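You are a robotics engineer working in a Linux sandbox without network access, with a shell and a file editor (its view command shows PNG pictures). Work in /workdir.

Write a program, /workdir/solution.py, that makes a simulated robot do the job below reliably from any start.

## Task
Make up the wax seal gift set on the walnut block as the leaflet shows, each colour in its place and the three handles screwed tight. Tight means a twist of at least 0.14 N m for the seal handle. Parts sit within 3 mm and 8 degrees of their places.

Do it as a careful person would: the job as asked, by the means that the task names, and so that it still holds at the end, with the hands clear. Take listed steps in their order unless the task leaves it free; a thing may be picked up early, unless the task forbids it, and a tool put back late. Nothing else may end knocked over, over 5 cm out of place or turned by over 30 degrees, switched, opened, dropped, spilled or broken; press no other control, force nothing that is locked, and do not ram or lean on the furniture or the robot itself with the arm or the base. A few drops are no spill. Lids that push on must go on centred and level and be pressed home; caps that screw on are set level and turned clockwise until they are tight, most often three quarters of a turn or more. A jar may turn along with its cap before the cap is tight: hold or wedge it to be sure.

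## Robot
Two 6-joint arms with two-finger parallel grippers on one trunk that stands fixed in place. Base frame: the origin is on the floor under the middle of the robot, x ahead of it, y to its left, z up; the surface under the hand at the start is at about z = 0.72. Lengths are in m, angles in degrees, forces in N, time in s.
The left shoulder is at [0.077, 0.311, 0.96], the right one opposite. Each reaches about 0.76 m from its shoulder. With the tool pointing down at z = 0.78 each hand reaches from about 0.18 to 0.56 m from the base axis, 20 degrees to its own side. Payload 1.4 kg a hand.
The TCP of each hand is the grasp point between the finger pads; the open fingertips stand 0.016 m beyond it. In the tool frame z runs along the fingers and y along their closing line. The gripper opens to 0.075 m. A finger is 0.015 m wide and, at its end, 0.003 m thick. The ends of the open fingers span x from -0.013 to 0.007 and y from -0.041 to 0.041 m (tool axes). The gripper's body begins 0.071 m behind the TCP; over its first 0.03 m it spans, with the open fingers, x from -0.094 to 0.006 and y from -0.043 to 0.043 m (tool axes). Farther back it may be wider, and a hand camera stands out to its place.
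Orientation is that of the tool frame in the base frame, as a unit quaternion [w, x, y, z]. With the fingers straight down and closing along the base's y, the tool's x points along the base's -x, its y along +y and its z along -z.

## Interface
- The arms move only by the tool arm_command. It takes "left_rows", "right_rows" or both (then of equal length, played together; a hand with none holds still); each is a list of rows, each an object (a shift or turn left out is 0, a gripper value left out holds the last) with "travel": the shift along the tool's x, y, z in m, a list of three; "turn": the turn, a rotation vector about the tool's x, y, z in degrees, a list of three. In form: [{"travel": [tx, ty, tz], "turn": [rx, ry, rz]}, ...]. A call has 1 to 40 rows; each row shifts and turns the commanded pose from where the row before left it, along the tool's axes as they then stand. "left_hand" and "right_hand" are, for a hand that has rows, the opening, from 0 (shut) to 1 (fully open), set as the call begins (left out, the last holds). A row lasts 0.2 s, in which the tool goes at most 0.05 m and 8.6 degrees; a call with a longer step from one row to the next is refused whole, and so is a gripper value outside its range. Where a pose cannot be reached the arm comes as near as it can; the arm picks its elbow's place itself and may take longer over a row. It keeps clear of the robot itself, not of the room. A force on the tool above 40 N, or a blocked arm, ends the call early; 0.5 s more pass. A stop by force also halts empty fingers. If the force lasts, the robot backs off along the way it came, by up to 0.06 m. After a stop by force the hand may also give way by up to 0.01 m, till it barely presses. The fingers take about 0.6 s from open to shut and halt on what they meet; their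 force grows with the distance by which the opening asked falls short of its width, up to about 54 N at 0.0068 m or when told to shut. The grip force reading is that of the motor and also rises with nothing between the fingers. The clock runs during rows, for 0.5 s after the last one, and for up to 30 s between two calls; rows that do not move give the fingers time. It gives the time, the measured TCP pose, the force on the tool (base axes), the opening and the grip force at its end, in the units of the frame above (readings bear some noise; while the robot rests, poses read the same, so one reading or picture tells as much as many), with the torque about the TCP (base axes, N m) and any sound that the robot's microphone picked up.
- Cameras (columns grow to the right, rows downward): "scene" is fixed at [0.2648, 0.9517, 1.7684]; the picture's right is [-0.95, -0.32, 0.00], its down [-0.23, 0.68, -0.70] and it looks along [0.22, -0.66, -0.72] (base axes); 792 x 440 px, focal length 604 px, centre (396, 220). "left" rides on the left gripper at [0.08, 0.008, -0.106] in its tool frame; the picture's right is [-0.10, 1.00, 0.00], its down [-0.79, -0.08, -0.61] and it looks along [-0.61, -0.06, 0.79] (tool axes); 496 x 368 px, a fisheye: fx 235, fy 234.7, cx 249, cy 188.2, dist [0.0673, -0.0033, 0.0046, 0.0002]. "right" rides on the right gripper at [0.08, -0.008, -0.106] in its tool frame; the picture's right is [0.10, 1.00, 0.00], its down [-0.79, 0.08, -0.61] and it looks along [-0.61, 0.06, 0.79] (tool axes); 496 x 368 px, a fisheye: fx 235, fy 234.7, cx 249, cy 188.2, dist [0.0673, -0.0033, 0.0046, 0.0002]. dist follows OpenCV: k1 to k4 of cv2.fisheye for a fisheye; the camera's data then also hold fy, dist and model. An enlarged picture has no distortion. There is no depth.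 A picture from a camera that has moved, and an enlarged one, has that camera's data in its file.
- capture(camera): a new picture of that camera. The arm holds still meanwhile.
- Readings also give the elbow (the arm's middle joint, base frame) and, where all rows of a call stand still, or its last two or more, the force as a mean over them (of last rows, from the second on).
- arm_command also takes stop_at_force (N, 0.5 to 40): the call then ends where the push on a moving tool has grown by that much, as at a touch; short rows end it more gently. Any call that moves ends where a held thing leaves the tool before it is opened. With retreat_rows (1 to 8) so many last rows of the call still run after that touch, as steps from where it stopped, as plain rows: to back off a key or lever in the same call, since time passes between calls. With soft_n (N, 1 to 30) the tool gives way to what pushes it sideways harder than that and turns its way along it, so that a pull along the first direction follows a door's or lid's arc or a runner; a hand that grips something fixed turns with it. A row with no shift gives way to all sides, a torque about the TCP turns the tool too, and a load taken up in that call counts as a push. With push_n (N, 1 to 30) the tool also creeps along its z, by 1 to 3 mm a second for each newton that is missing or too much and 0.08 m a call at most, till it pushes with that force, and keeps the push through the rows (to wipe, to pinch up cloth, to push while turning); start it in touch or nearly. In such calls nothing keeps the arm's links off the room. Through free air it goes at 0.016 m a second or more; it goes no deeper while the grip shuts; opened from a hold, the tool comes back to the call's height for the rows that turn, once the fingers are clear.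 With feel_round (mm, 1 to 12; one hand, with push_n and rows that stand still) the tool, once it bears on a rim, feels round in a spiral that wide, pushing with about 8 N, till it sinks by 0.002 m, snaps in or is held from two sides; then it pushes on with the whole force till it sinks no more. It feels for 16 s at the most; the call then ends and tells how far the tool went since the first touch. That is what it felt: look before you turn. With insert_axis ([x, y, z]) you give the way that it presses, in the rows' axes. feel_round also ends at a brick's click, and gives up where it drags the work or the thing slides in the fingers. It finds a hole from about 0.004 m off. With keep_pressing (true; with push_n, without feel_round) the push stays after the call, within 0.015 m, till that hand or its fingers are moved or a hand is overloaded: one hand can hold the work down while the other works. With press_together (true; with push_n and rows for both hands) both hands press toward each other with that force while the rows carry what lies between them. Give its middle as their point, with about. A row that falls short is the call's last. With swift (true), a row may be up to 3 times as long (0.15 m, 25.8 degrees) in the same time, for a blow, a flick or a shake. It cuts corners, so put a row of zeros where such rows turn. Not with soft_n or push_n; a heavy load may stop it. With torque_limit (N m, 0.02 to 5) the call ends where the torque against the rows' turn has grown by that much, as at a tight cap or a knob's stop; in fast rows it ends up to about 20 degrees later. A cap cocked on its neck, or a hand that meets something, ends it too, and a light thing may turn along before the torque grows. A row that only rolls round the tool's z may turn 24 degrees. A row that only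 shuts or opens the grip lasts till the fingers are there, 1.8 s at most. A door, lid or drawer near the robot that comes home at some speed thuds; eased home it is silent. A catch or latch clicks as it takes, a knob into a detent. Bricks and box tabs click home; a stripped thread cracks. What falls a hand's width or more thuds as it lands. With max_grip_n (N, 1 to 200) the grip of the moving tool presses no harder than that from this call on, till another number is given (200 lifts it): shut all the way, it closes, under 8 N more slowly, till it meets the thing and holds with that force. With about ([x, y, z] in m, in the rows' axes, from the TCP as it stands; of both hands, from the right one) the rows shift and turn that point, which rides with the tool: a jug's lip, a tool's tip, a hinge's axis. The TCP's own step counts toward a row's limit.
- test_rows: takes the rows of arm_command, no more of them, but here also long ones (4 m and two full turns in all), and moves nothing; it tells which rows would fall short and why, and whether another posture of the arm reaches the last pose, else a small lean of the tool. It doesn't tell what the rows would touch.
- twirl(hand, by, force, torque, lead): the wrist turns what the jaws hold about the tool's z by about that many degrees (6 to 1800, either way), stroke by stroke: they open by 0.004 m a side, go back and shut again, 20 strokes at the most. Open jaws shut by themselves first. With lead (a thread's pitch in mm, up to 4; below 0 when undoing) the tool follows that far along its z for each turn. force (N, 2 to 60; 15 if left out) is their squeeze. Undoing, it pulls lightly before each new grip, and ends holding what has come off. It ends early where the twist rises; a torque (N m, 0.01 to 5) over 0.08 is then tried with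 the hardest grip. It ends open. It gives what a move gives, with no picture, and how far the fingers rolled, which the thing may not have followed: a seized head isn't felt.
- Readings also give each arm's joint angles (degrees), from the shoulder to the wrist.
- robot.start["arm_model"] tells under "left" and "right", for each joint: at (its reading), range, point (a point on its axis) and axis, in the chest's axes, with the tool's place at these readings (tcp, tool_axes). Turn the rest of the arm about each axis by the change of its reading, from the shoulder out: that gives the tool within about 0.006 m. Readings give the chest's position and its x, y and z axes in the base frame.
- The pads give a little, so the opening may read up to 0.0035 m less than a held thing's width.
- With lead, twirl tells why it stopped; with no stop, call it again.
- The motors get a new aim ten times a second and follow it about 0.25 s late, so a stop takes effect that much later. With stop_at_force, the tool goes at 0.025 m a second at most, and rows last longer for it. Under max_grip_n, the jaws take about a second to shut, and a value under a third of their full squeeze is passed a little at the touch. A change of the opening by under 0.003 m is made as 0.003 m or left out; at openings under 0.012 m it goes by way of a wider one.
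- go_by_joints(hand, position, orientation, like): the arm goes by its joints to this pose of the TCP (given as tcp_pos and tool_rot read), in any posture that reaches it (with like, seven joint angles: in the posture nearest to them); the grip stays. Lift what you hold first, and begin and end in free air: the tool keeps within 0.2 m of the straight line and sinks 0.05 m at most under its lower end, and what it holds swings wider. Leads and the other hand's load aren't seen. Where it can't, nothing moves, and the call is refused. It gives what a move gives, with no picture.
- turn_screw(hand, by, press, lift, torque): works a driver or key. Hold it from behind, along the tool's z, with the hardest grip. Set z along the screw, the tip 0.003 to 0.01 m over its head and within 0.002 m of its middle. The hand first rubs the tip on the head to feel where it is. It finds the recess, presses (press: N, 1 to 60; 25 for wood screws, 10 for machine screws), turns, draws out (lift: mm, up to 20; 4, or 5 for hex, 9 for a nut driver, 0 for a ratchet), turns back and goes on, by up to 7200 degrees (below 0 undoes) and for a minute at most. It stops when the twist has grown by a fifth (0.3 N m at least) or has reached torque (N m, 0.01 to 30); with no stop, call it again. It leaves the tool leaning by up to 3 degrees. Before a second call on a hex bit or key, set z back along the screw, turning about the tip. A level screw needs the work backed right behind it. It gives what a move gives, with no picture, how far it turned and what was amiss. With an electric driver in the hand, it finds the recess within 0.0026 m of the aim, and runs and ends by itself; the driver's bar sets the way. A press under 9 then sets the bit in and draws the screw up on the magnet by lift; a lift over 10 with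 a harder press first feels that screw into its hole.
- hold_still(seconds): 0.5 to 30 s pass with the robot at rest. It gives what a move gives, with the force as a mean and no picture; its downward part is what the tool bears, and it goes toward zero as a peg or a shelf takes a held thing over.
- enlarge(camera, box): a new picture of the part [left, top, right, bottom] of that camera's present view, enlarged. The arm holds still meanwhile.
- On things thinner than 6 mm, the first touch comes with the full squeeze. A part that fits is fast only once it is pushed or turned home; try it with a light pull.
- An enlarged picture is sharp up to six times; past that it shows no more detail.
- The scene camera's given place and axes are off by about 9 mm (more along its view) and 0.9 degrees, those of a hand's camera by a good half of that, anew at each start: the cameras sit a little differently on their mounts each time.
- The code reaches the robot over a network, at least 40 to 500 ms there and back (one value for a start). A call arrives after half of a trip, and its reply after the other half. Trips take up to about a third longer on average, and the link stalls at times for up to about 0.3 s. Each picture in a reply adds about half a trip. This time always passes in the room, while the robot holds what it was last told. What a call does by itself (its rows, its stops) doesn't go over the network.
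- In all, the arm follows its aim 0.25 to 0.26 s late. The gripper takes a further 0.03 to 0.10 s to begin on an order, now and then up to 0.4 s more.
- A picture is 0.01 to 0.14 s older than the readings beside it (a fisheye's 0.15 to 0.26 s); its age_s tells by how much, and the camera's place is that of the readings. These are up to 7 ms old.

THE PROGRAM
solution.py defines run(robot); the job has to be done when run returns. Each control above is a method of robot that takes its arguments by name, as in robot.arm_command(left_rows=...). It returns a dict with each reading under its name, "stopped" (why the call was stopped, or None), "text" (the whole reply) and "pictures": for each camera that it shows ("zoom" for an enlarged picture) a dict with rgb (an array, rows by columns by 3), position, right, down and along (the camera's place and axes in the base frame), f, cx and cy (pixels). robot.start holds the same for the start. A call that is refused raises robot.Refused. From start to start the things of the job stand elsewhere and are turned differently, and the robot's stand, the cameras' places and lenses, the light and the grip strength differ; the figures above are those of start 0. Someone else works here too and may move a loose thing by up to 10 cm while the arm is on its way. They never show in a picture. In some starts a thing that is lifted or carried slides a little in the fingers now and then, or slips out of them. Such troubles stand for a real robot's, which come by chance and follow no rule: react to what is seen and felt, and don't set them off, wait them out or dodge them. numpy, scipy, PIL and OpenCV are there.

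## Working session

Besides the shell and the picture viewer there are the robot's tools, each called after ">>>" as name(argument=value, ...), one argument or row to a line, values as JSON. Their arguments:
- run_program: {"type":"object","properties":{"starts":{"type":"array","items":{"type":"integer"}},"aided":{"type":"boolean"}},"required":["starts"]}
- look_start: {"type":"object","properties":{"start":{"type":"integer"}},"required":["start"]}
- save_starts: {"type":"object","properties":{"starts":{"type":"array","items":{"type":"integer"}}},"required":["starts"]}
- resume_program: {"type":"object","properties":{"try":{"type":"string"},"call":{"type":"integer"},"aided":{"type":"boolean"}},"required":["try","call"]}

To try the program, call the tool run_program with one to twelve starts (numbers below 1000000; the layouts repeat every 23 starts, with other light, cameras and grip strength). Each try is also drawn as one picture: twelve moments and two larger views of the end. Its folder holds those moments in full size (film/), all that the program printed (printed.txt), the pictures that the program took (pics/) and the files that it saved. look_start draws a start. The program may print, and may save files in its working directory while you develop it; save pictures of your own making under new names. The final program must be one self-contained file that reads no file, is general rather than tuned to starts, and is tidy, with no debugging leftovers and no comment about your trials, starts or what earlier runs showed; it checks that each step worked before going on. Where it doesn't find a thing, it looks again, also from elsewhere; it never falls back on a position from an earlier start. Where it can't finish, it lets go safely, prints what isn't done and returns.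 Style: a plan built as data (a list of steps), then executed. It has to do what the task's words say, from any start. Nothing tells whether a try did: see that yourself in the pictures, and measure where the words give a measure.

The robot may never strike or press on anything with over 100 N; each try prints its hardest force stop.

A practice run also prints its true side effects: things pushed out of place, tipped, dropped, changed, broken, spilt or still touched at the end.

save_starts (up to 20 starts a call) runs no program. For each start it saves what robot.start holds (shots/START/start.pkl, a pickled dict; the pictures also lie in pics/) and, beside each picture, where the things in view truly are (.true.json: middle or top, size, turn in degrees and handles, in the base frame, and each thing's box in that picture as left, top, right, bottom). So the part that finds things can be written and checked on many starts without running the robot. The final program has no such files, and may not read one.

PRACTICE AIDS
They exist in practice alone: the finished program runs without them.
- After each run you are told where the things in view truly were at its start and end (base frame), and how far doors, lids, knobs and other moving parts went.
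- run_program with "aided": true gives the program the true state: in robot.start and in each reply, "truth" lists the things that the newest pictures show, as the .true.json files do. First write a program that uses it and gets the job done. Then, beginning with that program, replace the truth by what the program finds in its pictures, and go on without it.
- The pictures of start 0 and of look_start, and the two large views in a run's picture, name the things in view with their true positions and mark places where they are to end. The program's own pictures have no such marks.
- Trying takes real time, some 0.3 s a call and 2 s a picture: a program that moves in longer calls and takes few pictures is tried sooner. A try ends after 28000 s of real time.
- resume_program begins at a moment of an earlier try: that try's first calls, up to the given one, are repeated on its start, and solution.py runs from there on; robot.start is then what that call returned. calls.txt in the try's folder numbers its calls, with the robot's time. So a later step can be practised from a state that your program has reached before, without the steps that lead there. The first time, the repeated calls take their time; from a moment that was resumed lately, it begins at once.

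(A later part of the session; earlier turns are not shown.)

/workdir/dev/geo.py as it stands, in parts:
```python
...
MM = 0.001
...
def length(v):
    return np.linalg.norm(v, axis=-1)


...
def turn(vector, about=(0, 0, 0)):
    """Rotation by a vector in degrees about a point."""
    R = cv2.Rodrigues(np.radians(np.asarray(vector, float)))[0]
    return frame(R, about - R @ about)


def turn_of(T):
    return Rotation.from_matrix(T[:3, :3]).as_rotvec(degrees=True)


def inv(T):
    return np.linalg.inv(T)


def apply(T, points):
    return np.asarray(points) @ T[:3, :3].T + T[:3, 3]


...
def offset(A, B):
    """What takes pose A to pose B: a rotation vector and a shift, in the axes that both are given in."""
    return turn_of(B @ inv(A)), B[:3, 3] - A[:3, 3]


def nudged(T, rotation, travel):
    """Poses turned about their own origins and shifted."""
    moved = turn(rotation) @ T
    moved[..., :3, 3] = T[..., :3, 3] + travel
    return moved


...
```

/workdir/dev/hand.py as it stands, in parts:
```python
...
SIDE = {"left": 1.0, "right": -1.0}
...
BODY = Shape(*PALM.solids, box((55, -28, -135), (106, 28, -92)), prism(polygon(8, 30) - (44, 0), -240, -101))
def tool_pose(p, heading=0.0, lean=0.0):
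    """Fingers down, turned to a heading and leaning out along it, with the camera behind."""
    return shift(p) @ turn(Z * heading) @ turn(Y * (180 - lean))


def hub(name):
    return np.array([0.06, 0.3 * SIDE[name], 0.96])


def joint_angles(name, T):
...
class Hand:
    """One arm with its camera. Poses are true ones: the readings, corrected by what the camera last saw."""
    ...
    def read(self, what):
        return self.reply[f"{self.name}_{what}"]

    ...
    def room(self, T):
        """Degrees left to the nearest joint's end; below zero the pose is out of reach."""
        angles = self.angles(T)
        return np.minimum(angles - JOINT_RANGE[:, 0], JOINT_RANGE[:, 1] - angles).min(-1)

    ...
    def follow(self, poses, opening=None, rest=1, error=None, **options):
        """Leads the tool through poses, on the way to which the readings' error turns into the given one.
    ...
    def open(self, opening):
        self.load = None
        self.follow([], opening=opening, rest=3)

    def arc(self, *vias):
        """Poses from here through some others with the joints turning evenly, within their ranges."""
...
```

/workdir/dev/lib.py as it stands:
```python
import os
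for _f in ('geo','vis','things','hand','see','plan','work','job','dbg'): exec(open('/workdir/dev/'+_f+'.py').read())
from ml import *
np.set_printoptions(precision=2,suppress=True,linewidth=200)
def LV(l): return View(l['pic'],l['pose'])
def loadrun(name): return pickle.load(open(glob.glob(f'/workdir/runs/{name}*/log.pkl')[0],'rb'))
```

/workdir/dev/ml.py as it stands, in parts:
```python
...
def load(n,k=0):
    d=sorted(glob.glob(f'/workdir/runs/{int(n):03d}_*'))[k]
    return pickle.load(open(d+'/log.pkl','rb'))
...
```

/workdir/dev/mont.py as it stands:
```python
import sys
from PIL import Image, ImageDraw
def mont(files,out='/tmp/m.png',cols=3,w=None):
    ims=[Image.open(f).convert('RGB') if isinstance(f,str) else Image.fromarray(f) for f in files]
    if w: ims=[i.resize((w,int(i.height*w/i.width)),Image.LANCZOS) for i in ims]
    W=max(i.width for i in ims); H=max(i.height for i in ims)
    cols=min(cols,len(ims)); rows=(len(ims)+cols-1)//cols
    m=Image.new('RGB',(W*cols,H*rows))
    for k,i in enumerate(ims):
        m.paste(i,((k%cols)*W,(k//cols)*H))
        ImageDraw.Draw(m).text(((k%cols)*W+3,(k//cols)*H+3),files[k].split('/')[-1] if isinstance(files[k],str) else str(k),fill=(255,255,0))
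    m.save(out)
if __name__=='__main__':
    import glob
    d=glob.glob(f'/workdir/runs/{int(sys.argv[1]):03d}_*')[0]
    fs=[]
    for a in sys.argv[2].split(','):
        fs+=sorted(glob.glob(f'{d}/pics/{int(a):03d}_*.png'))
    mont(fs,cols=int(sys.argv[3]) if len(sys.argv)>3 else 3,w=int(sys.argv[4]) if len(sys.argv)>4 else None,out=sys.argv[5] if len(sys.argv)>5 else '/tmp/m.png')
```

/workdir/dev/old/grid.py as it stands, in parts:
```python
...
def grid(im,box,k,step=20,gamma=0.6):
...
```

View /workdir/runs/020_start1/film.png

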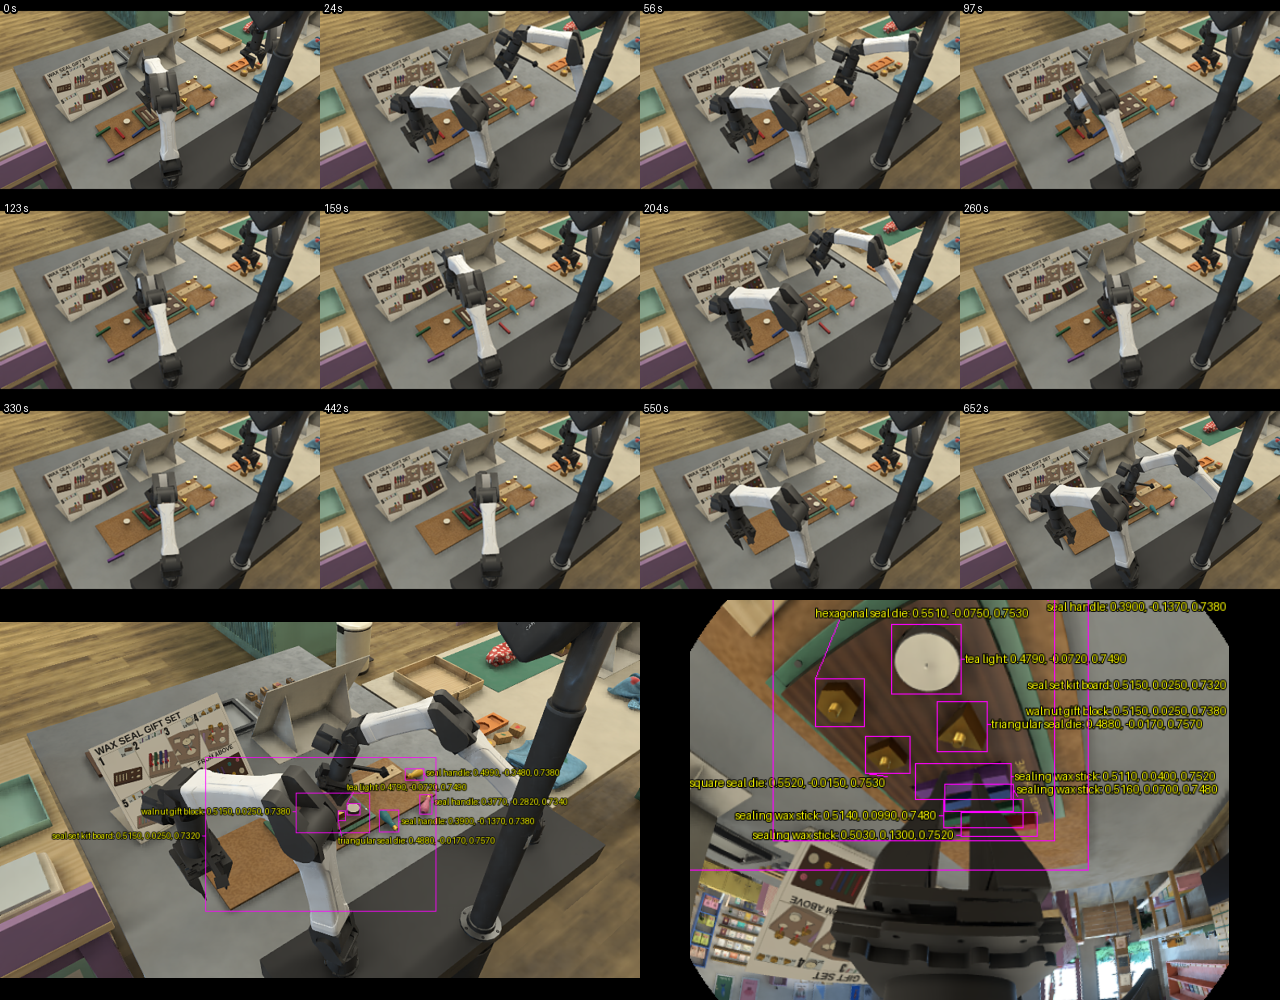

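```bash
cd /workdir/dev; export OMP_NUM_THREADS=1; python3 ov.py 20 1 34,41,47,96,98,106,124,127,65 3 440; cat dbg.py ml.py sv.py | head -80
```

```text
def overlay(view,items,k=1,blockers=()):
    im=cv2.resize(view.rgb,None,fx=k,fy=k,interpolation=cv2.INTER_CUBIC) if k!=1 else view.rgb.copy()
    for shape,T,col in items:
        P,_,o=shape.edges(apply(inv(T),view.eye),max(0.6*MM,5*length(T[:3,3]-view.eye)/view.f)); P=apply(T,P)
        hid=view.hidden(P,blockers)
        for p,oo in zip(view.pixels(P[~hid]),o[~hid]):
            if abs(p).max()<3000:
                q=((p+.5)*k-.5).round().astype(int); im[max(q[1],0):max(q[1]+1+(k>1),0),max(q[0],0):max(q[0]+1+(k>1),0)]=col if oo else (255,255,255)
    return im
def pic_pose(p): return frame(np.array([p[k] for k in ("right","down","along")]).T,p["position"])
def read_pose(r, h):
    q = r[h + "_tool_rot"]
    return frame(Rotation.from_quat([q[1], q[2], q[3], q[0]]).as_matrix(), r[h + "_tcp_pos"])
import sys,glob,pickle
from mont import mont
def load(n,k=0):
    d=sorted(glob.glob(f'/workdir/runs/{int(n):03d}_*'))[k]
    return pickle.load(open(d+'/log.pkl','rb'))
if __name__=='__main__':
    L=load(sys.argv[1])
    idx=[int(a) for a in sys.argv[2].split(',')]
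    mont([L[i]['pic']['rgb'] for i in idx],cols=int(sys.argv[3]) if len(sys.argv)>3 else 3,w=int(sys.argv[4]) if len(sys.argv)>4 else None,out=sys.argv[5] if len(sys.argv)>5 else '/tmp/m.png')
from lib import *
import sys
def SL(n): return pickle.load(open(f'/workdir/runs/018_start{n}/log.pkl','rb'))
if __name__=='__main__':
    L=SL(sys.argv[1]); mont([l['pic']['rgb'] for l in L if any(l['tag'].startswith(t) for t in sys.argv[2].split(','))],cols=int(sys.argv[3]),w=int(sys.argv[4]))
```

View /tmp/m.png

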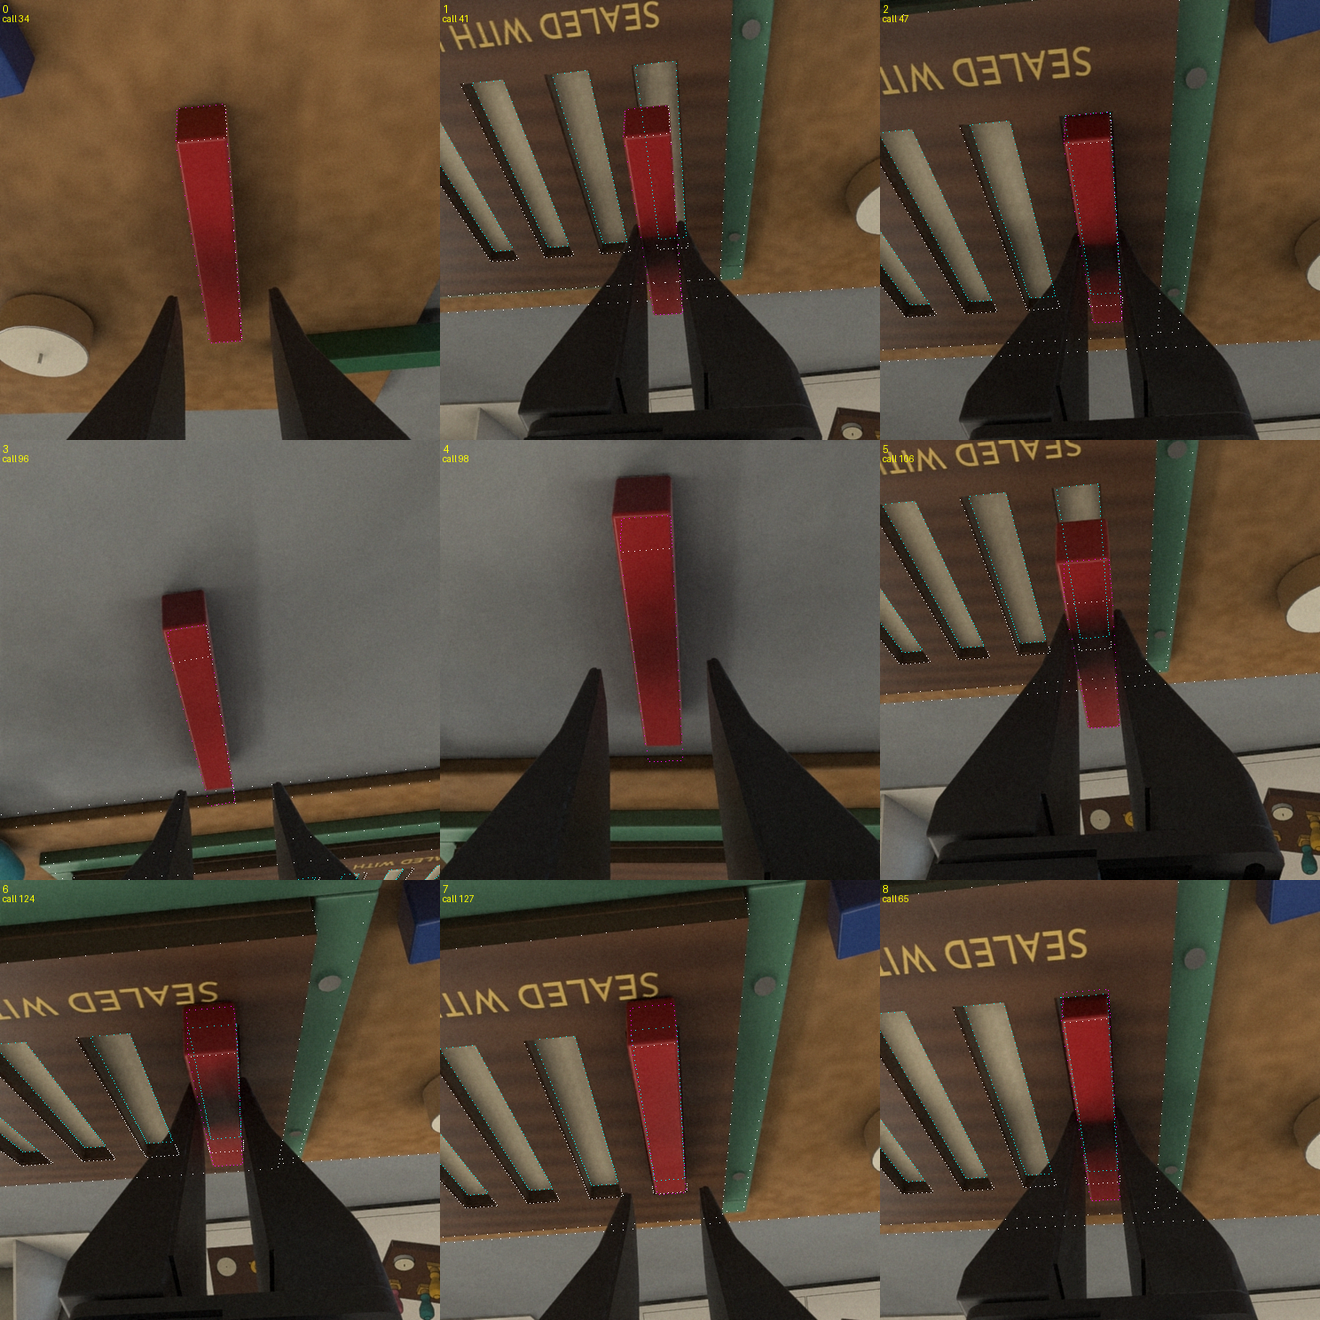

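```bash
cd /workdir/dev; sed -n 1,8p ../runs/020_start1/calls.txt | cut -c1-700; sed -n 42,46p ../runs/020_start1/calls.txt | cut -c1-900; wc ../runs/020_start1/calls.txt; ls ../runs/020_start1/pics | head -5; cat ../runs/020_start1/printed.txt | head -20 | cut -c1-200
```

```text
1 3.4 s arm_command
2 5.1 s arm_command
3 5.2 s enlarge
4 9.9 s arm_command
5 10.1 s enlarge
6 18.4 s arm_command
7 18.6 s enlarge
8 23.7 s arm_command
42 112.0 s arm_command
43 112.1 s enlarge
44 113.8 s arm_command
45 113.9 s enlarge
46 116.6 s arm_command
 378 1512 8302 ../runs/020_start1/calls.txt
000_left.json
000_left.png
000_right.json
000_right.png
000_scene.json
red stick in slot 1: the red stick does not go in
purple stick in slot 4: the purple stick does not go in
purple stick in slot 4: the purple stick has not stayed in its place
dev limit on setbacks
```

```bash
cd /workdir/dev; cat > e11.py <<'EOF'
import pickle
def run(robot):
    H=[Hand(robot,n) for n in SIDE]; cmd={h.name:h.reading for h in H}; L=[]; rng=np.random.default_rng(1)
    def go(targets,n,rest,tag,**k):
        a={}
        for h in H:
            A,B=cmd[h.name],targets[h.name]; r,p=offset(A,B); P=np.array([nudged(A,r*i/n,p*i/n) for i in range(n+1)])
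            a[h.name+'_rows']=[{"travel":S[:3,3].tolist(),"turn":turn_of(S).tolist()} for S in inv(P[:-1])@P[1:]]+[{}]*rest; cmd[h.name]=B
        r=robot.arm_command(**a,**k)
        for h in H: h.reply=r
        L.append(dict(tag=tag,n=n,rest=rest,stopped=r['stopped'],text=r['text'],**{h.name:dict(cmd=cmd[h.name],read=h.reading,q=h.read('joint angles'),F=h.read('contact_force'),M=h.read('wrist_torque')) for h in H}))
    for x,y,lean in ((.5,.17,20),(.36,.3,0),(.63,.17,35)):
        home={h.name:tool_pose([x,y*SIDE[h.name],.87],np.degrees(np.arctan2(y-.3,x-.06))*SIDE[h.name],lean) for h in H}
        go(home,14,1,'far')
        for i in range(36):
            s=rng.choice([1,2,4,8]); 
            if i%3==0: T={n:nudged(home[n],rng.normal(0,1.5,3),rng.normal(0,8*MM,3)) for n in SIDE}
            else: T={n:nudged(cmd[n],rng.normal(0,.3*s,3),rng.normal(0,s*MM,3)) for n in SIDE}
            go(T,int(rng.choice([2,3,5])),int(rng.choice([0,1,1,3])),'small')
            if i%12==5: go(dict(cmd),1,4,'still')
    pickle.dump(L,open('log.pkl','wb'))
EOF
cat geo.py vis.py things.py hand.py e11.py > ../solution.py
```

```text
(no output)
```

>>> run_program(
  starts=[0,1,2],
)

```text
start 0: the program ran to its end; ended at 210 s after 120 calls; force stops 0; side effects: none; picture: runs/021_start0/film.png
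truly, at the start (base frame, m): square seal die middle [0.613, -0.254, 0.741], turned 72.0 degrees; hexagonal seal die middle [0.413, -0.155, 0.741], turned 159.0 degrees; triangular seal die middle [0.627, -0.07, 0.741], turned -99.0 degrees; sealing wax stick middle [0.577, 0.241, 0.736], turned 92.0 degrees; sealing wax stick middle [0.608, 0.33, 0.736], turned 32.0 degrees; sealing wax stick middle [0.516, 0.423, 0.726], turned -143.0 degrees; sealing wax stick middle [0.456, 0.225, 0.736], turned -112.0 degrees; tea light middle [0.399, 0.154, 0.737], turned -70.0 degrees; seal handle middle [0.459, -0.295, 0.741], turned -10.0 degrees; seal handle middle [0.646, -0.311, 0.736], turned 4.0 degrees; seal handle middle [0.503, -0.213, 0.743], turned -177.0 degrees; walnut gift block middle [0.515, 0.025, 0.738], turned -90.0 degrees; seal set kit board middle [0.515, 0.025, 0.732], turned -90.0 degrees
truly, at the end (base frame, m): square seal die middle [0.613, -0.254, 0.741], turned 72.0 degrees; hexagonal seal die middle [0.413, -0.155, 0.741], turned 159.0 degrees; triangular seal die middle [0.627, -0.07, 0.741], turned -99.0 degrees; sealing wax stick middle [0.577, 0.241, 0.736], turned 92.0 degrees; sealing wax stick middle [0.608, 0.33, 0.736], turned 32.0 degrees; sealing wax stick middle [0.516, 0.423, 0.726], turned -143.0 degrees; sealing wax stick middle [0.456, 0.225, 0.736], turned -112.0 degrees; tea light middle [0.399, 0.154, 0.737], turned -70.0 degrees; seal handle middle [0.459, -0.295, 0.741], turned -10.0 degrees; seal handle middle [0.646, -0.311, 0.736], turned 4.0 degrees; seal handle middle [0.503, -0.213, 0.743], turned -177.0 degrees; walnut gift block middle [0.515, 0.025, 0.738], turned -90.0 degrees; seal set leaflet middle [0.858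, 0.26, 0.853], turned -92.0 degrees; seal set kit board middle [0.515, 0.025, 0.732], turned -90.0 degrees; forme leaflet middle [0.921, -0.235, 0.853], turned 90.0 degrees

start 1: the program ran to its end; ended at 200 s after 120 calls; force stops 0; side effects: none; picture: runs/021_start1/film.png
truly, at the start (base frame, m): square seal die middle [0.631, -0.363, 0.732], turned 136.0 degrees; hexagonal seal die middle [0.61, -0.279, 0.741], turned 50.0 degrees; triangular seal die middle [0.489, -0.151, 0.741], turned 179.0 degrees; sealing wax stick middle [0.498, 0.31, 0.736], turned -87.0 degrees; sealing wax stick middle [0.562, 0.378, 0.736], turned -173.0 degrees; sealing wax stick middle [0.442, 0.223, 0.736], turned -170.0 degrees; sealing wax stick middle [0.378, 0.399, 0.727], turned -4.0 degrees; tea light middle [0.546, 0.237, 0.737], turned 45.0 degrees; seal handle middle [0.389, -0.137, 0.738], turned 148.0 degrees; seal handle middle [0.377, -0.281, 0.734], turned -155.0 degrees; seal handle middle [0.499, -0.348, 0.738], turned -130.0 degrees; folded blue t-shirt middle [0.29, -0.747, 0.751], turned -89.0 degrees; round stamp middle [0.46, -0.67, 0.736], turned -90.0 degrees; walnut gift block middle [0.515, 0.025, 0.738], turned -90.0 degrees; seal set kit board middle [0.515, 0.025, 0.732], turned -90.0 degrees; folded blue t-shirt middle [0.294, -0.754, 0.73], turned -91.0 degrees
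truly, at the end (base frame, m): square seal die middle [0.631, -0.363, 0.732], turned 136.0 degrees; hexagonal seal die middle [0.61, -0.279, 0.741], turned 50.0 degrees; triangular seal die middle [0.489, -0.151, 0.741], turned 179.0 degrees; sealing wax stick middle [0.498, 0.31, 0.736], turned -87.0 degrees; sealing wax stick middle [0.562, 0.378, 0.736], turned -173.0 degrees; sealing wax stick middle [0.442, 0.223, 0.736], turned -170.0 degrees; sealing wax stick middle [0.378, 0.399, 0.727], turned -4.0 degrees; tea light middle [0.546, 0.237, 0.737], turned 45.0 degrees; seal handle middle [0.389, -0.137, 0.738], turned 148.0 degrees; seal handle middle [0.377, -0.281, 0.734], turned -155.0 degrees; seal handle middle [0.499, -0.348, 0.738], turned -130.0 degrees; walnut gift block middle [0.515, 0.025, 0.738], turned -90.0 degrees; seal set kit board middle [0.515, 0.025, 0.732], turned -90.0 degrees; seal set leaflet middle [0.872, 0.303, 0.853], turned -82.0 degrees; forme leaflet middle [0.921, -0.235, 0.853], turned 90.0 degrees

start 2: the program ran to its end; ended at 190 s after 120 calls; force stops 0; side effects: none; picture: runs/021_start2/film.png
truly, at the start (base frame, m): square seal die middle [0.562, -0.317, 0.732], turned 47.0 degrees; hexagonal seal die middle [0.378, 0.039, 0.732], turned 120.0 degrees; triangular seal die middle [0.404, -0.108, 0.741], turned -34.0 degrees; sealing wax stick middle [0.571, 0.436, 0.736], turned -179.0 degrees; sealing wax stick middle [0.522, 0.311, 0.736], turned -4.0 degrees; sealing wax stick middle [0.633, 0.368, 0.736], turned 178.0 degrees; sealing wax stick middle [0.595, 0.267, 0.736], turned 59.0 degrees; tea light middle [0.453, 0.321, 0.737], turned 14.0 degrees; seal handle middle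 [0.662, -0.19, 0.735], turned 126.0 degrees; seal handle middle [0.648, -0.296, 0.738], turned -75.0 degrees; seal handle middle [0.441, -0.217, 0.741], turned -113.0 degrees; folded blue t-shirt middle [0.29, -0.697, 0.751], turned -89.0 degrees; round stamp middle [0.46, -0.62, 0.736], turned -90.0 degrees; folded blue t-shirt middle [0.294, -0.704, 0.73], turned -91.0 degrees
truly, at the end (base frame, m): square seal die middle [0.562, -0.317, 0.732], turned 47.0 degrees; hexagonal seal die middle [0.378, 0.039, 0.732], turned 120.0 degrees; triangular seal die middle [0.404, -0.108, 0.741], turned -34.0 degrees; sealing wax stick middle [0.571, 0.436, 0.736], turned -179.0 degrees; sealing wax stick middle [0.522, 0.311, 0.736], turned -4.0 degrees; sealing wax stick middle [0.633, 0.368, 0.736], turned 178.0 degrees; sealing wax stick middle [0.595, 0.267, 0.736], turned 59.0 degrees; tea light middle [0.453, 0.321, 0.737], turned 14.0 degrees; seal handle middle [0.662, -0.19, 0.735], turned 126.0 degrees; seal handle middle [0.648, -0.296, 0.738], turned -75.0 degrees; seal handle middle [0.441, -0.217, 0.741], turned -113.0 degrees; walnut gift block middle [0.515, 0.075, 0.738], turned -90.0 degrees; seal set kit board middle [0.515, 0.075, 0.732], turned -90.0 degrees; seal set leaflet middle [0.803, 0.336, 0.853], turned -93.0 degrees; forme leaflet middle [0.921, -0.185, 0.853], turned 90.0 degrees
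```

```bash
cd /workdir/dev; export OMP_NUM_THREADS=1; cat > c39.py <<'EOF'
from lib import *
import matplotlib; matplotlib.use('Agg'); import matplotlib.pyplot as plt
fig,ax=plt.subplots(6,3,figsize=(15,12))
for k,(st,h) in enumerate([(0,'left'),(1,'right'),(2,'left')]):
    L=pickle.load(open(f'/workdir/runs/021_start{st}/log.pkl','rb'))
    c=np.array([joint_angles(h,l[h]['cmd']) for l in L]); q=np.array([joint_angles(h,l[h]['read']) for l in L])
    dq=np.diff(q,axis=0); e=(c-q)[1:]
    col=np.arange(len(e))//40
    for j in range(6):
        ax[j,k].scatter(np.clip(dq[:,j],-4,4),e[:,j],c=col,s=12,cmap='brg'); ax[j,k].grid()
plt.tight_layout(); plt.savefig('/tmp/m.png',dpi=80)
print(L[5]['text'])
EOF
python3 c39.py
```

```text
Traceback (most recent call last):
  File "/workdir/dev/c39.py", line 2, in <module>
    import matplotlib; matplotlib.use('Agg'); import matplotlib.pyplot as plt
    ^^^^^^^^^^^^^^^^^
ModuleNotFoundError: No module named 'matplotlib'
```

View /tmp/m.png

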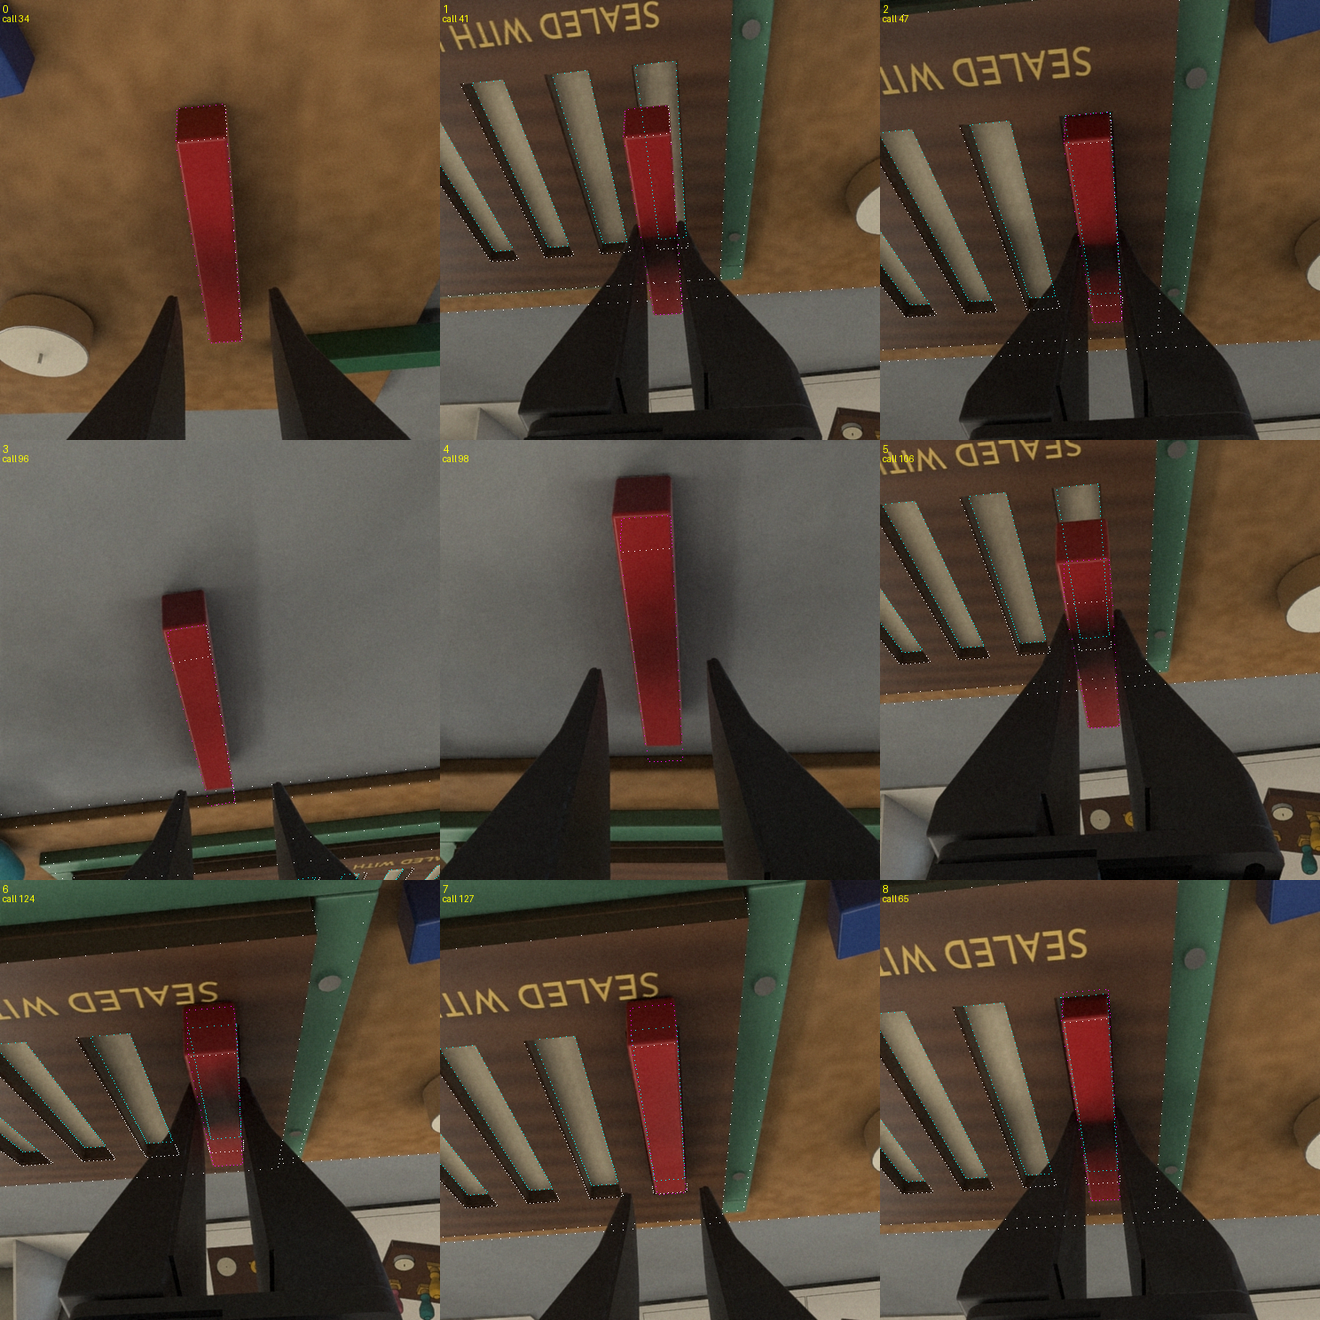

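```bash
cd /workdir/dev; export OMP_NUM_THREADS=1; cat > c39.py <<'EOF'
from lib import *
W,Hh=330,150
im=np.full((6*Hh,3*W,3),255,np.uint8)
for k,(st,h) in enumerate([(0,'left'),(1,'right'),(2,'left')]):
    L=pickle.load(open(f'/workdir/runs/021_start{st}/log.pkl','rb'))
    c=np.array([joint_angles(h,l[h]['cmd']) for l in L]); q=np.array([joint_angles(h,l[h]['read']) for l in L])
    dq=np.diff(q,axis=0); e=(c-q)[1:]
    col=(np.arange(len(e))+1)//40
    for j in range(6):
        m=np.median(e[:,j]); s=1.0
        for g in np.arange(-1,1.01,.25): cv2.line(im,(k*W,int(j*Hh+Hh/2-g*70)),(k*W+W-10,int(j*Hh+Hh/2-g*70)),(200,200,200) if g else (0,0,0))
        cv2.line(im,(k*W+W//2,j*Hh),(k*W+W//2,j*Hh+Hh),(0,0,0)); cv2.putText(im,'%.2f'%m,(k*W,j*Hh+15),0,.4,(0,0,0))
        for a,b,cc in zip(np.clip(dq[:,j],-4,4),e[:,j]-m,col): cv2.circle(im,(int(k*W+W/2+a*38),int(j*Hh+Hh/2-np.clip(b,-1.05,1.05)*70)),2,[(255,0,0),(0,160,0),(0,0,255)][cc],-1)
cv2.imwrite('/tmp/p.png',im)
print(L[5]['text'])
EOF
python3 c39.py
```

```text
time_s: 10.6
left_tcp_pos: [0.4973, 0.1704, 0.8681]
left_tool_rot: [0.169, 0.149, 0.974, -0.038]
left_contact_force: [1.6, 0.0, -0.6]
left_mean force: [0.63, -0.4, -0.5]
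left_wrist_torque: [0.03, -0.03, 0.04]
left_width: 0.075
left_finger_force: 0.0
left_joint angles: [15.9, 35.3, 0.0, 83.8, 41.0, 88.1, -1.1]
left_elbow: [0.2261, 0.2531, 1.1759]
right_tcp_pos: [0.5028, -0.1763, 0.8761]
right_tool_rot: [0.166, -0.15, 0.974, 0.023]
right_contact_force: [0.0, -0.2, 0.4]
right_mean force: [0.09, 0.02, 0.01]
right_wrist_torque: [0.01, 0.04, 0.01]
right_width: 0.075
right_finger_force: 0.1
right_joint angles: [15.7, 36.2, 0.0, 80.3, 44.2, 89.6, -1.9]
right_elbow: [0.229, -0.2528, 1.173]
left joints allow a turn about the tool's z of: [120.0, -120.0]
right joints allow a turn about the tool's z of: [120.0, -120.0]
chest position: [-0.0, 0.0002, 0.96]
chest axes: [[1.0, 0.0, 0.0], [0.0, 1.0, 0.0], [0.0, 0.0, 1.0]]
```

View /tmp/p.png

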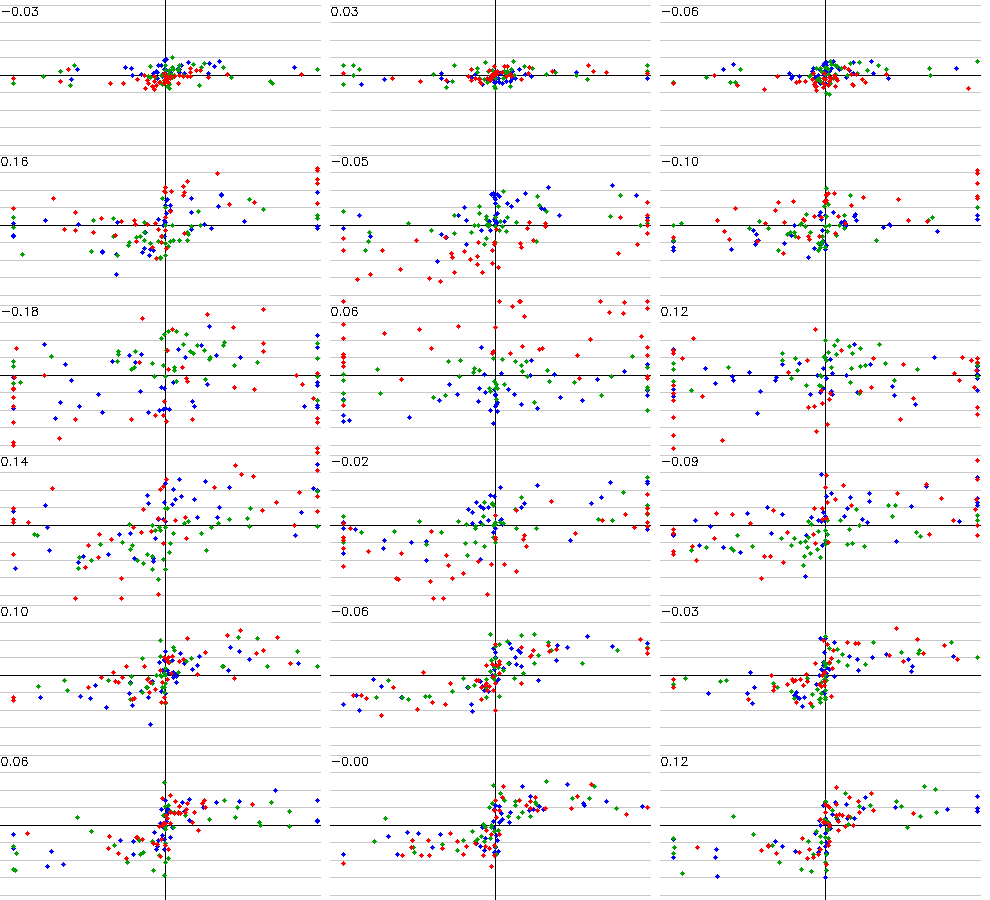

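```bash
cd /workdir/dev; export OMP_NUM_THREADS=1; cat > c40.py <<'EOF'
from lib import *
R=[]
for st in range(3):
  L=pickle.load(open(f'/workdir/runs/021_start{st}/log.pkl','rb'))
  for h in SIDE:
    c=np.array([joint_angles(h,l[h]['cmd']) for l in L]); q=np.array([joint_angles(h,l[h]['read']) for l in L])
    E=np.array([offset(l[h]['cmd'],l[h]['read'])[1]*1000 for l in L]); g=np.arange(len(L))//40
    print(st,h,'mean',[E[g==k].mean(0).round(1).tolist() for k in range(3)],'sd',[E[g==k].std(0).round(1).tolist() for k in range(3)])
    for k in range(3): E[g==k]-=E[g==k].mean(0)
    e=c-q
    for k in range(3): e[g==k]-=e[g==k].mean(0)
    for i in range(1,len(L)):
        if L[i]['tag']=='far': continue
        d=length(L[i][h]['cmd'][:3,3]-L[i-1][h]['cmd'][:3,3])*1000
        R.append(dict(d=d,n=L[i]['n'],rest=L[i]['rest'],E=E[i],dE=E[i]-E[i-1],e=e[i],e0=e[i-1],dc=c[i]-c[i-1],tag=L[i]['tag'],g=g[i],F=L[i][h]['F']))
rms=lambda v:np.sqrt((np.array(v)**2).mean(0))
for name,f in [('still',lambda r:r['tag']=='still')]+[('v %g-%g'%(a,b),lambda r,a=a,b=b:r['tag']=='small' and a<=r['d']/r['n']<b) for a,b in ((0,.5),(.5,1),(1,2),(2,4),(4,30))]+[('rest %d'%k,lambda r,k=k:r['tag']=='small' and r['rest']==k) for k in (0,1,3)]:
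    S=[r for r in R if f(r)]; print('%-10s'%name,len(S),'abs',rms([r['E'] for r in S]),'rel',rms([r['dE'] for r in S]))
for j in range(6):
    print('joint',j)
    for a,b in ((0,.05),(.05,.1),(.1,.2),(.2,.4),(.4,.8),(.8,9)):
        S=[r for r in R if r['tag']=='small' and a<=abs(r['dc'][j])/r['n']<b and abs(r['dc'][j]+r['e0'][j])>.4]
        v=np.array([r['e'][j]*np.sign(r['dc'][j]) for r in S])
        if len(v)>3: print('   ',a,b,len(v),'lag %.2f sd %.2f'%(v.mean(),v.std()),end='|')
    print()
EOF
python3 c40.py
```

```text
0 left mean [[-0.3, -0.5, -0.0], [0.1, -0.2, 0.4], [-0.0, 0.4, 1.7]] sd [[1.0, 0.7, 1.3], [0.8, 0.6, 0.8], [1.0, 0.7, 1.9]]
0 right mean [[-0.2, -0.2, -0.4], [0.4, -0.3, 0.0], [1.4, -0.2, -0.5]] sd [[0.9, 0.8, 1.2], [0.8, 0.9, 0.7], [1.0, 0.9, 1.8]]
1 left mean [[-0.0, -0.5, -0.5], [0.2, -0.2, -0.1], [0.1, 0.8, 0.9]] sd [[0.9, 0.9, 1.2], [0.7, 0.8, 0.8], [0.8, 0.8, 1.8]]
1 right mean [[-0.6, -0.0, -0.1], [-0.0, -0.3, -0.1], [0.8, 0.1, -0.5]] sd [[0.7, 0.7, 1.1], [0.6, 0.7, 0.7], [1.0, 0.7, 1.8]]
2 left mean [[0.1, 0.0, -1.1], [0.2, 0.2, 0.3], [0.0, 1.3, 0.2]] sd [[1.0, 0.8, 1.2], [0.8, 0.7, 0.8], [0.9, 0.7, 1.6]]
2 right mean [[-0.5, 0.3, -0.6], [-0.1, -0.2, -0.3], [0.9, 0.3, -1.1]] sd [[0.8, 0.7, 1.3], [0.7, 0.8, 0.6], [1.1, 0.7, 2.0]]
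still      54 abs [0.92 0.82 1.25] rel [0.13 0.09 0.13]
v 0-0.5    81 abs [0.76 0.68 1.1 ] rel [0.95 0.65 1.37]
v 0.5-1    102 abs [0.79 0.72 1.2 ] rel [0.96 0.77 1.4 ]
v 1-2      135 abs [0.9  0.67 1.46] rel [1.2  0.77 1.94]
v 2-4      126 abs [0.94 0.78 1.53] rel [1.2  1.08 1.97]
v 4-30     204 abs [0.87 0.83 1.28] rel [1.29 1.17 2.04]
rest 0     180 abs [0.93 0.73 1.51] rel [1.17 0.92 2.01]
rest 1     300 abs [0.85 0.73 1.28] rel [1.18 0.97 1.8 ]
rest 3     168 abs [0.82 0.83 1.23] rel [1.14 0.99 1.7 ]
joint 0
    0.05 0.1 22 lag 0.05 sd 0.08|    0.1 0.2 79 lag 0.05 sd 0.08|    0.2 0.4 85 lag 0.07 sd 0.07|    0.4 0.8 72 lag 0.04 sd 0.09|    0.8 9 75 lag 0.04 sd 0.09|
joint 1
    0 0.05 5 lag 0.04 sd 0.27|    0.05 0.1 26 lag 0.25 sd 0.15|    0.1 0.2 56 lag 0.12 sd 0.16|    0.2 0.4 143 lag 0.18 sd 0.19|    0.4 0.8 123 lag 0.20 sd 0.18|    0.8 9 135 lag 0.22 sd 0.21|
joint 2
    0 0.05 5 lag -0.08 sd 0.34|    0.05 0.1 19 lag 0.06 sd 0.22|    0.1 0.2 60 lag 0.07 sd 0.37|    0.2 0.4 100 lag 0.08 sd 0.26|    0.4 0.8 96 lag 0.06 sd 0.35|    0.8 9 255 lag 0.13 sd 0.36|
joint 3
    0 0.05 9 lag 0.12 sd 0.24|    0.05 0.1 14 lag 0.23 sd 0.19|    0.1 0.2 61 lag 0.18 sd 0.22|    0.2 0.4 93 lag 0.21 sd 0.24|    0.4 0.8 126 lag 0.25 sd 0.29|    0.8 9 222 lag 0.28 sd 0.29|
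joint 4
    0 0.05 5 lag 0.14 sd 0.30|    0.05 0.1 36 lag 0.27 sd 0.16|    0.1 0.2 54 lag 0.24 sd 0.14|    0.2 0.4 130 lag 0.28 sd 0.15|    0.4 0.8 120 lag 0.29 sd 0.16|    0.8 9 117 lag 0.29 sd 0.13|
joint 5
    0 0.05 25 lag 0.15 sd 0.31|    0.05 0.1 31 lag 0.31 sd 0.13|    0.1 0.2 69 lag 0.31 sd 0.15|    0.2 0.4 110 lag 0.27 sd 0.13|    0.4 0.8 125 lag 0.31 sd 0.14|    0.8 9 114 lag 0.31 sd 0.15|
```

```bash
cd /workdir/dev; grep -h "body" ../runs/020_start*/trace.txt | cut -c1-330 | head -5; cat > e12.py <<'EOF'
import pickle
def run(robot):
    L=[]; rng=np.random.default_rng(2)
    H=[Hand(robot,n) for n in SIDE]
    for h in H: h.follow(h.arc(tool_pose([0.3, 0.45 * SIDE[h.name], 0.96])))
    for h in H:
        n=0
        while n<(330 if h.name=='left' else 120):
            p=np.array([rng.uniform(.12,.45),rng.uniform(-.15,.3)*SIDE[h.name],rng.uniform(.74,1.0)])
            d=p-hub(h.name); T=tool_pose(p,np.degrees(np.arctan2(d[1],d[0])),rng.uniform(-30,50))@turn(X*rng.uniform(-25,25))@turn(Z*rng.uniform(-100,100))
            if h.room(T)<7: continue
            n+=1; S=inv(h.reading)@T
            try: t=robot.test_rows(**{h.name+'_rows':[{"travel":S[:3,3].tolist(),"turn":turn_of(S).tolist()}]})['text']
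            except robot.Refused as e: t='REFUSED '+str(e)
            L.append((h.name,T,t))
    pickle.dump(L,open('log.pkl','wb'))
EOF
cat geo.py vis.py things.py hand.py e12.py > ../solution.py
```

```text
293  520   ! left F [0.7 0.6 1.9]  left hand out of reach, approached as far as the arm can: row 1 (row 1: the arm would meet the robot's body; short by 0.003 m and 2.0 degrees)
295  522   ! left F [-0.7  0.3  0.9]  left hand out of reach, approached as far as the arm can: row 1 (row 1: the arm would meet the robot's body; short by 0.004 m and 0.0 degrees)
322  572   ! left F [-0.4 -0.2  0.6]  left hand out of reach, approached as far as the arm can: row 25 (row 25: the arm would meet the robot's body; short by 0.017 m and 0.0 degrees)
324  573   ! left F [-0.7  0.2  1.2]  left hand out of reach, approached as far as the arm can: row 1 (row 1: the arm would meet the robot's body; short by 0.02 m and 2.0 degrees)
325  574   ! left F [-0.2  0.1  1. ]  left hand out of reach, approached as far as the arm can: row 1 (row 1: the arm would meet the robot's body; short by 0.004 m and 0.0 degrees)
```

>>> run_program(
  starts=[0],
)

```text
start 0: the program ran to its end; ended at 113 s after 452 calls; force stops 0; side effects: none; picture: runs/022_start0/film.png
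truly, at the start (base frame, m): square seal die middle [0.613, -0.254, 0.741], turned 72.0 degrees; hexagonal seal die middle [0.413, -0.155, 0.741], turned 159.0 degrees; triangular seal die middle [0.627, -0.07, 0.741], turned -99.0 degrees; sealing wax stick middle [0.577, 0.241, 0.736], turned 92.0 degrees; sealing wax stick middle [0.608, 0.33, 0.736], turned 32.0 degrees; sealing wax stick middle [0.516, 0.423, 0.726], turned -143.0 degrees; sealing wax stick middle [0.456, 0.225, 0.736], turned -112.0 degrees; tea light middle [0.399, 0.154, 0.737], turned -70.0 degrees; seal handle middle [0.459, -0.295, 0.741], turned -10.0 degrees; seal handle middle [0.646, -0.311, 0.736], turned 4.0 degrees; seal handle middle [0.503, -0.213, 0.743], turned -177.0 degrees; walnut gift block middle [0.515, 0.025, 0.738], turned -90.0 degrees; seal set kit board middle [0.515, 0.025, 0.732], turned -90.0 degrees
truly, at the end (base frame, m): square seal die middle [0.613, -0.254, 0.741], turned 72.0 degrees; hexagonal seal die middle [0.413, -0.155, 0.741], turned 159.0 degrees; triangular seal die middle [0.627, -0.07, 0.741], turned -99.0 degrees; sealing wax stick middle [0.577, 0.241, 0.736], turned 92.0 degrees; sealing wax stick middle [0.608, 0.33, 0.736], turned 32.0 degrees; sealing wax stick middle [0.516, 0.423, 0.726], turned -143.0 degrees; sealing wax stick middle [0.456, 0.225, 0.736], turned -112.0 degrees; tea light middle [0.399, 0.154, 0.737], turned -70.0 degrees; seal handle middle [0.459, -0.295, 0.741], turned -10.0 degrees; seal handle middle [0.646, -0.311, 0.736], turned 4.0 degrees; seal handle middle [0.503, -0.213, 0.743], turned -177.0 degrees; round stamp middle [0.46, -0.67, 0.736], turned -90.0 degrees; folded blue t-shirt middle [0.29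, -0.747, 0.751], turned -89.0 degrees; folded blue t-shirt middle [0.294, -0.754, 0.73], turned -91.0 degrees
```

```bash
cd /workdir/dev; export OMP_NUM_THREADS=1; cat > c41.py <<'EOF'
from lib import *
import re,collections
L=pickle.load(open('/workdir/runs/022_start0/log.pkl','rb'))
print(collections.Counter(re.sub(r'[-\d.]+','#',t)[:170] for _,_,t in L).most_common(8))
P=BODY.surface
R=[]
for n,T,t in L:
    pts=apply(T,P); i=length(pts[:,:2]).argmin(); R.append(('body' in t,n,pts[i]*1000,length(pts[i,:2])*1000,(pts[:,0]+np.maximum(0,abs(pts[:,1])-.2)).min()*1000,joint_angles(n,T)))
for lo in range(0,300,20):
    S=[r for r in R if lo<=r[3]<lo+20]; S2=[r for r in R if lo<=r[4]<lo+20]; print(lo,'radius',sum(r[0] for r in S),len(S),'  x',sum(r[0] for r in S2),len(S2))
for r in sorted([r for r in R if r[0]],key=lambda r:-r[3])[:12]: print(r[1],r[2].round(),round(r[3]),round(r[4]),r[5].round())
EOF
python3 c41.py
```

```text
[('every row is in reach', 348), ("left hand would fall short: row # (row #: the arm would meet the robot's body; short by # m and # degrees; no clear posture reaches the last pose from here)", 46), ("left hand would fall short: row # (row #: the arm would meet the robot's body; short by # m and # degrees; no clear posture reaches the last pose from here; it does with ", 26), ("right hand would fall short: row # (row #: the arm would meet the robot's body; short by # m and # degrees; no clear posture reaches the last pose from here)", 19), ("right hand would fall short: row # (row #: the arm would meet the robot's body; short by # m and # degrees; no clear posture reaches the last pose from here; it does with", 8), ("right hand would fall short: row # (row #: the arm would meet the robot's body; short by # m and # degrees; another posture of the arm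 reaches the last pose)", 2), ("left hand would fall short: row # (row #: the arm would meet the robot's body; short by # m and # degrees; another posture of the arm reaches the last pose)", 1)]
0 radius 7 9   x 6 8
20 radius 5 6   x 10 15
40 radius 10 14   x 18 25
60 radius 12 19   x 17 31
80 radius 13 30   x 13 28
100 radius 10 17   x 12 25
120 radius 12 22   x 9 23
140 radius 9 27   x 2 26
160 radius 4 21   x 2 22
180 radius 7 28   x 1 33
200 radius 4 35   x 1 33
220 radius 5 26   x 0 28
240 radius 2 33   x 0 34
260 radius 0 36   x 0 27
280 radius 2 27   x 0 18
left [135. 264. 851.] 296 199 [ 14. -20. 165.   0. -43.   9.]
left [227. 185. 867.] 293 215 [-20.   6. 156.  15.   4.  30.]
left [ 45. 254. 939.] 258 92 [  4. -61. 154.  54. -23.   4.]
right [ 115. -217.  939.] 246 133 [   1.  -52.  162.   53.   30. -104.]
left [ 76. 214. 901.] 227 90 [-20.  27. 146.  35.  -7. -15.]
left [ 172. -147.  817.] 226 169 [-70.  65.  56.  64.   6.  70.]
left [ 101.  199. 1066.] 223 45 [ -4. -44. 137.  80. -40.   3.]
left [139. 171. 961.] 220 99 [-37. -68. 164.  54.  -6.   1.]
left [ 60. 212. 961.] 220 72 [ -8. -32. 158.  43.  -0. -24.]
left [ 19. 210. 992.] 211 19 [-42. -31. 149.  65.  17. -39.]
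right [  99. -181.  938.] 207 81 [ 15. -44. 158.  23.  22.  22.]
left [162. 122. 917.] 203 135 [-40.  -1. 139.  32. -25.  14.]
```

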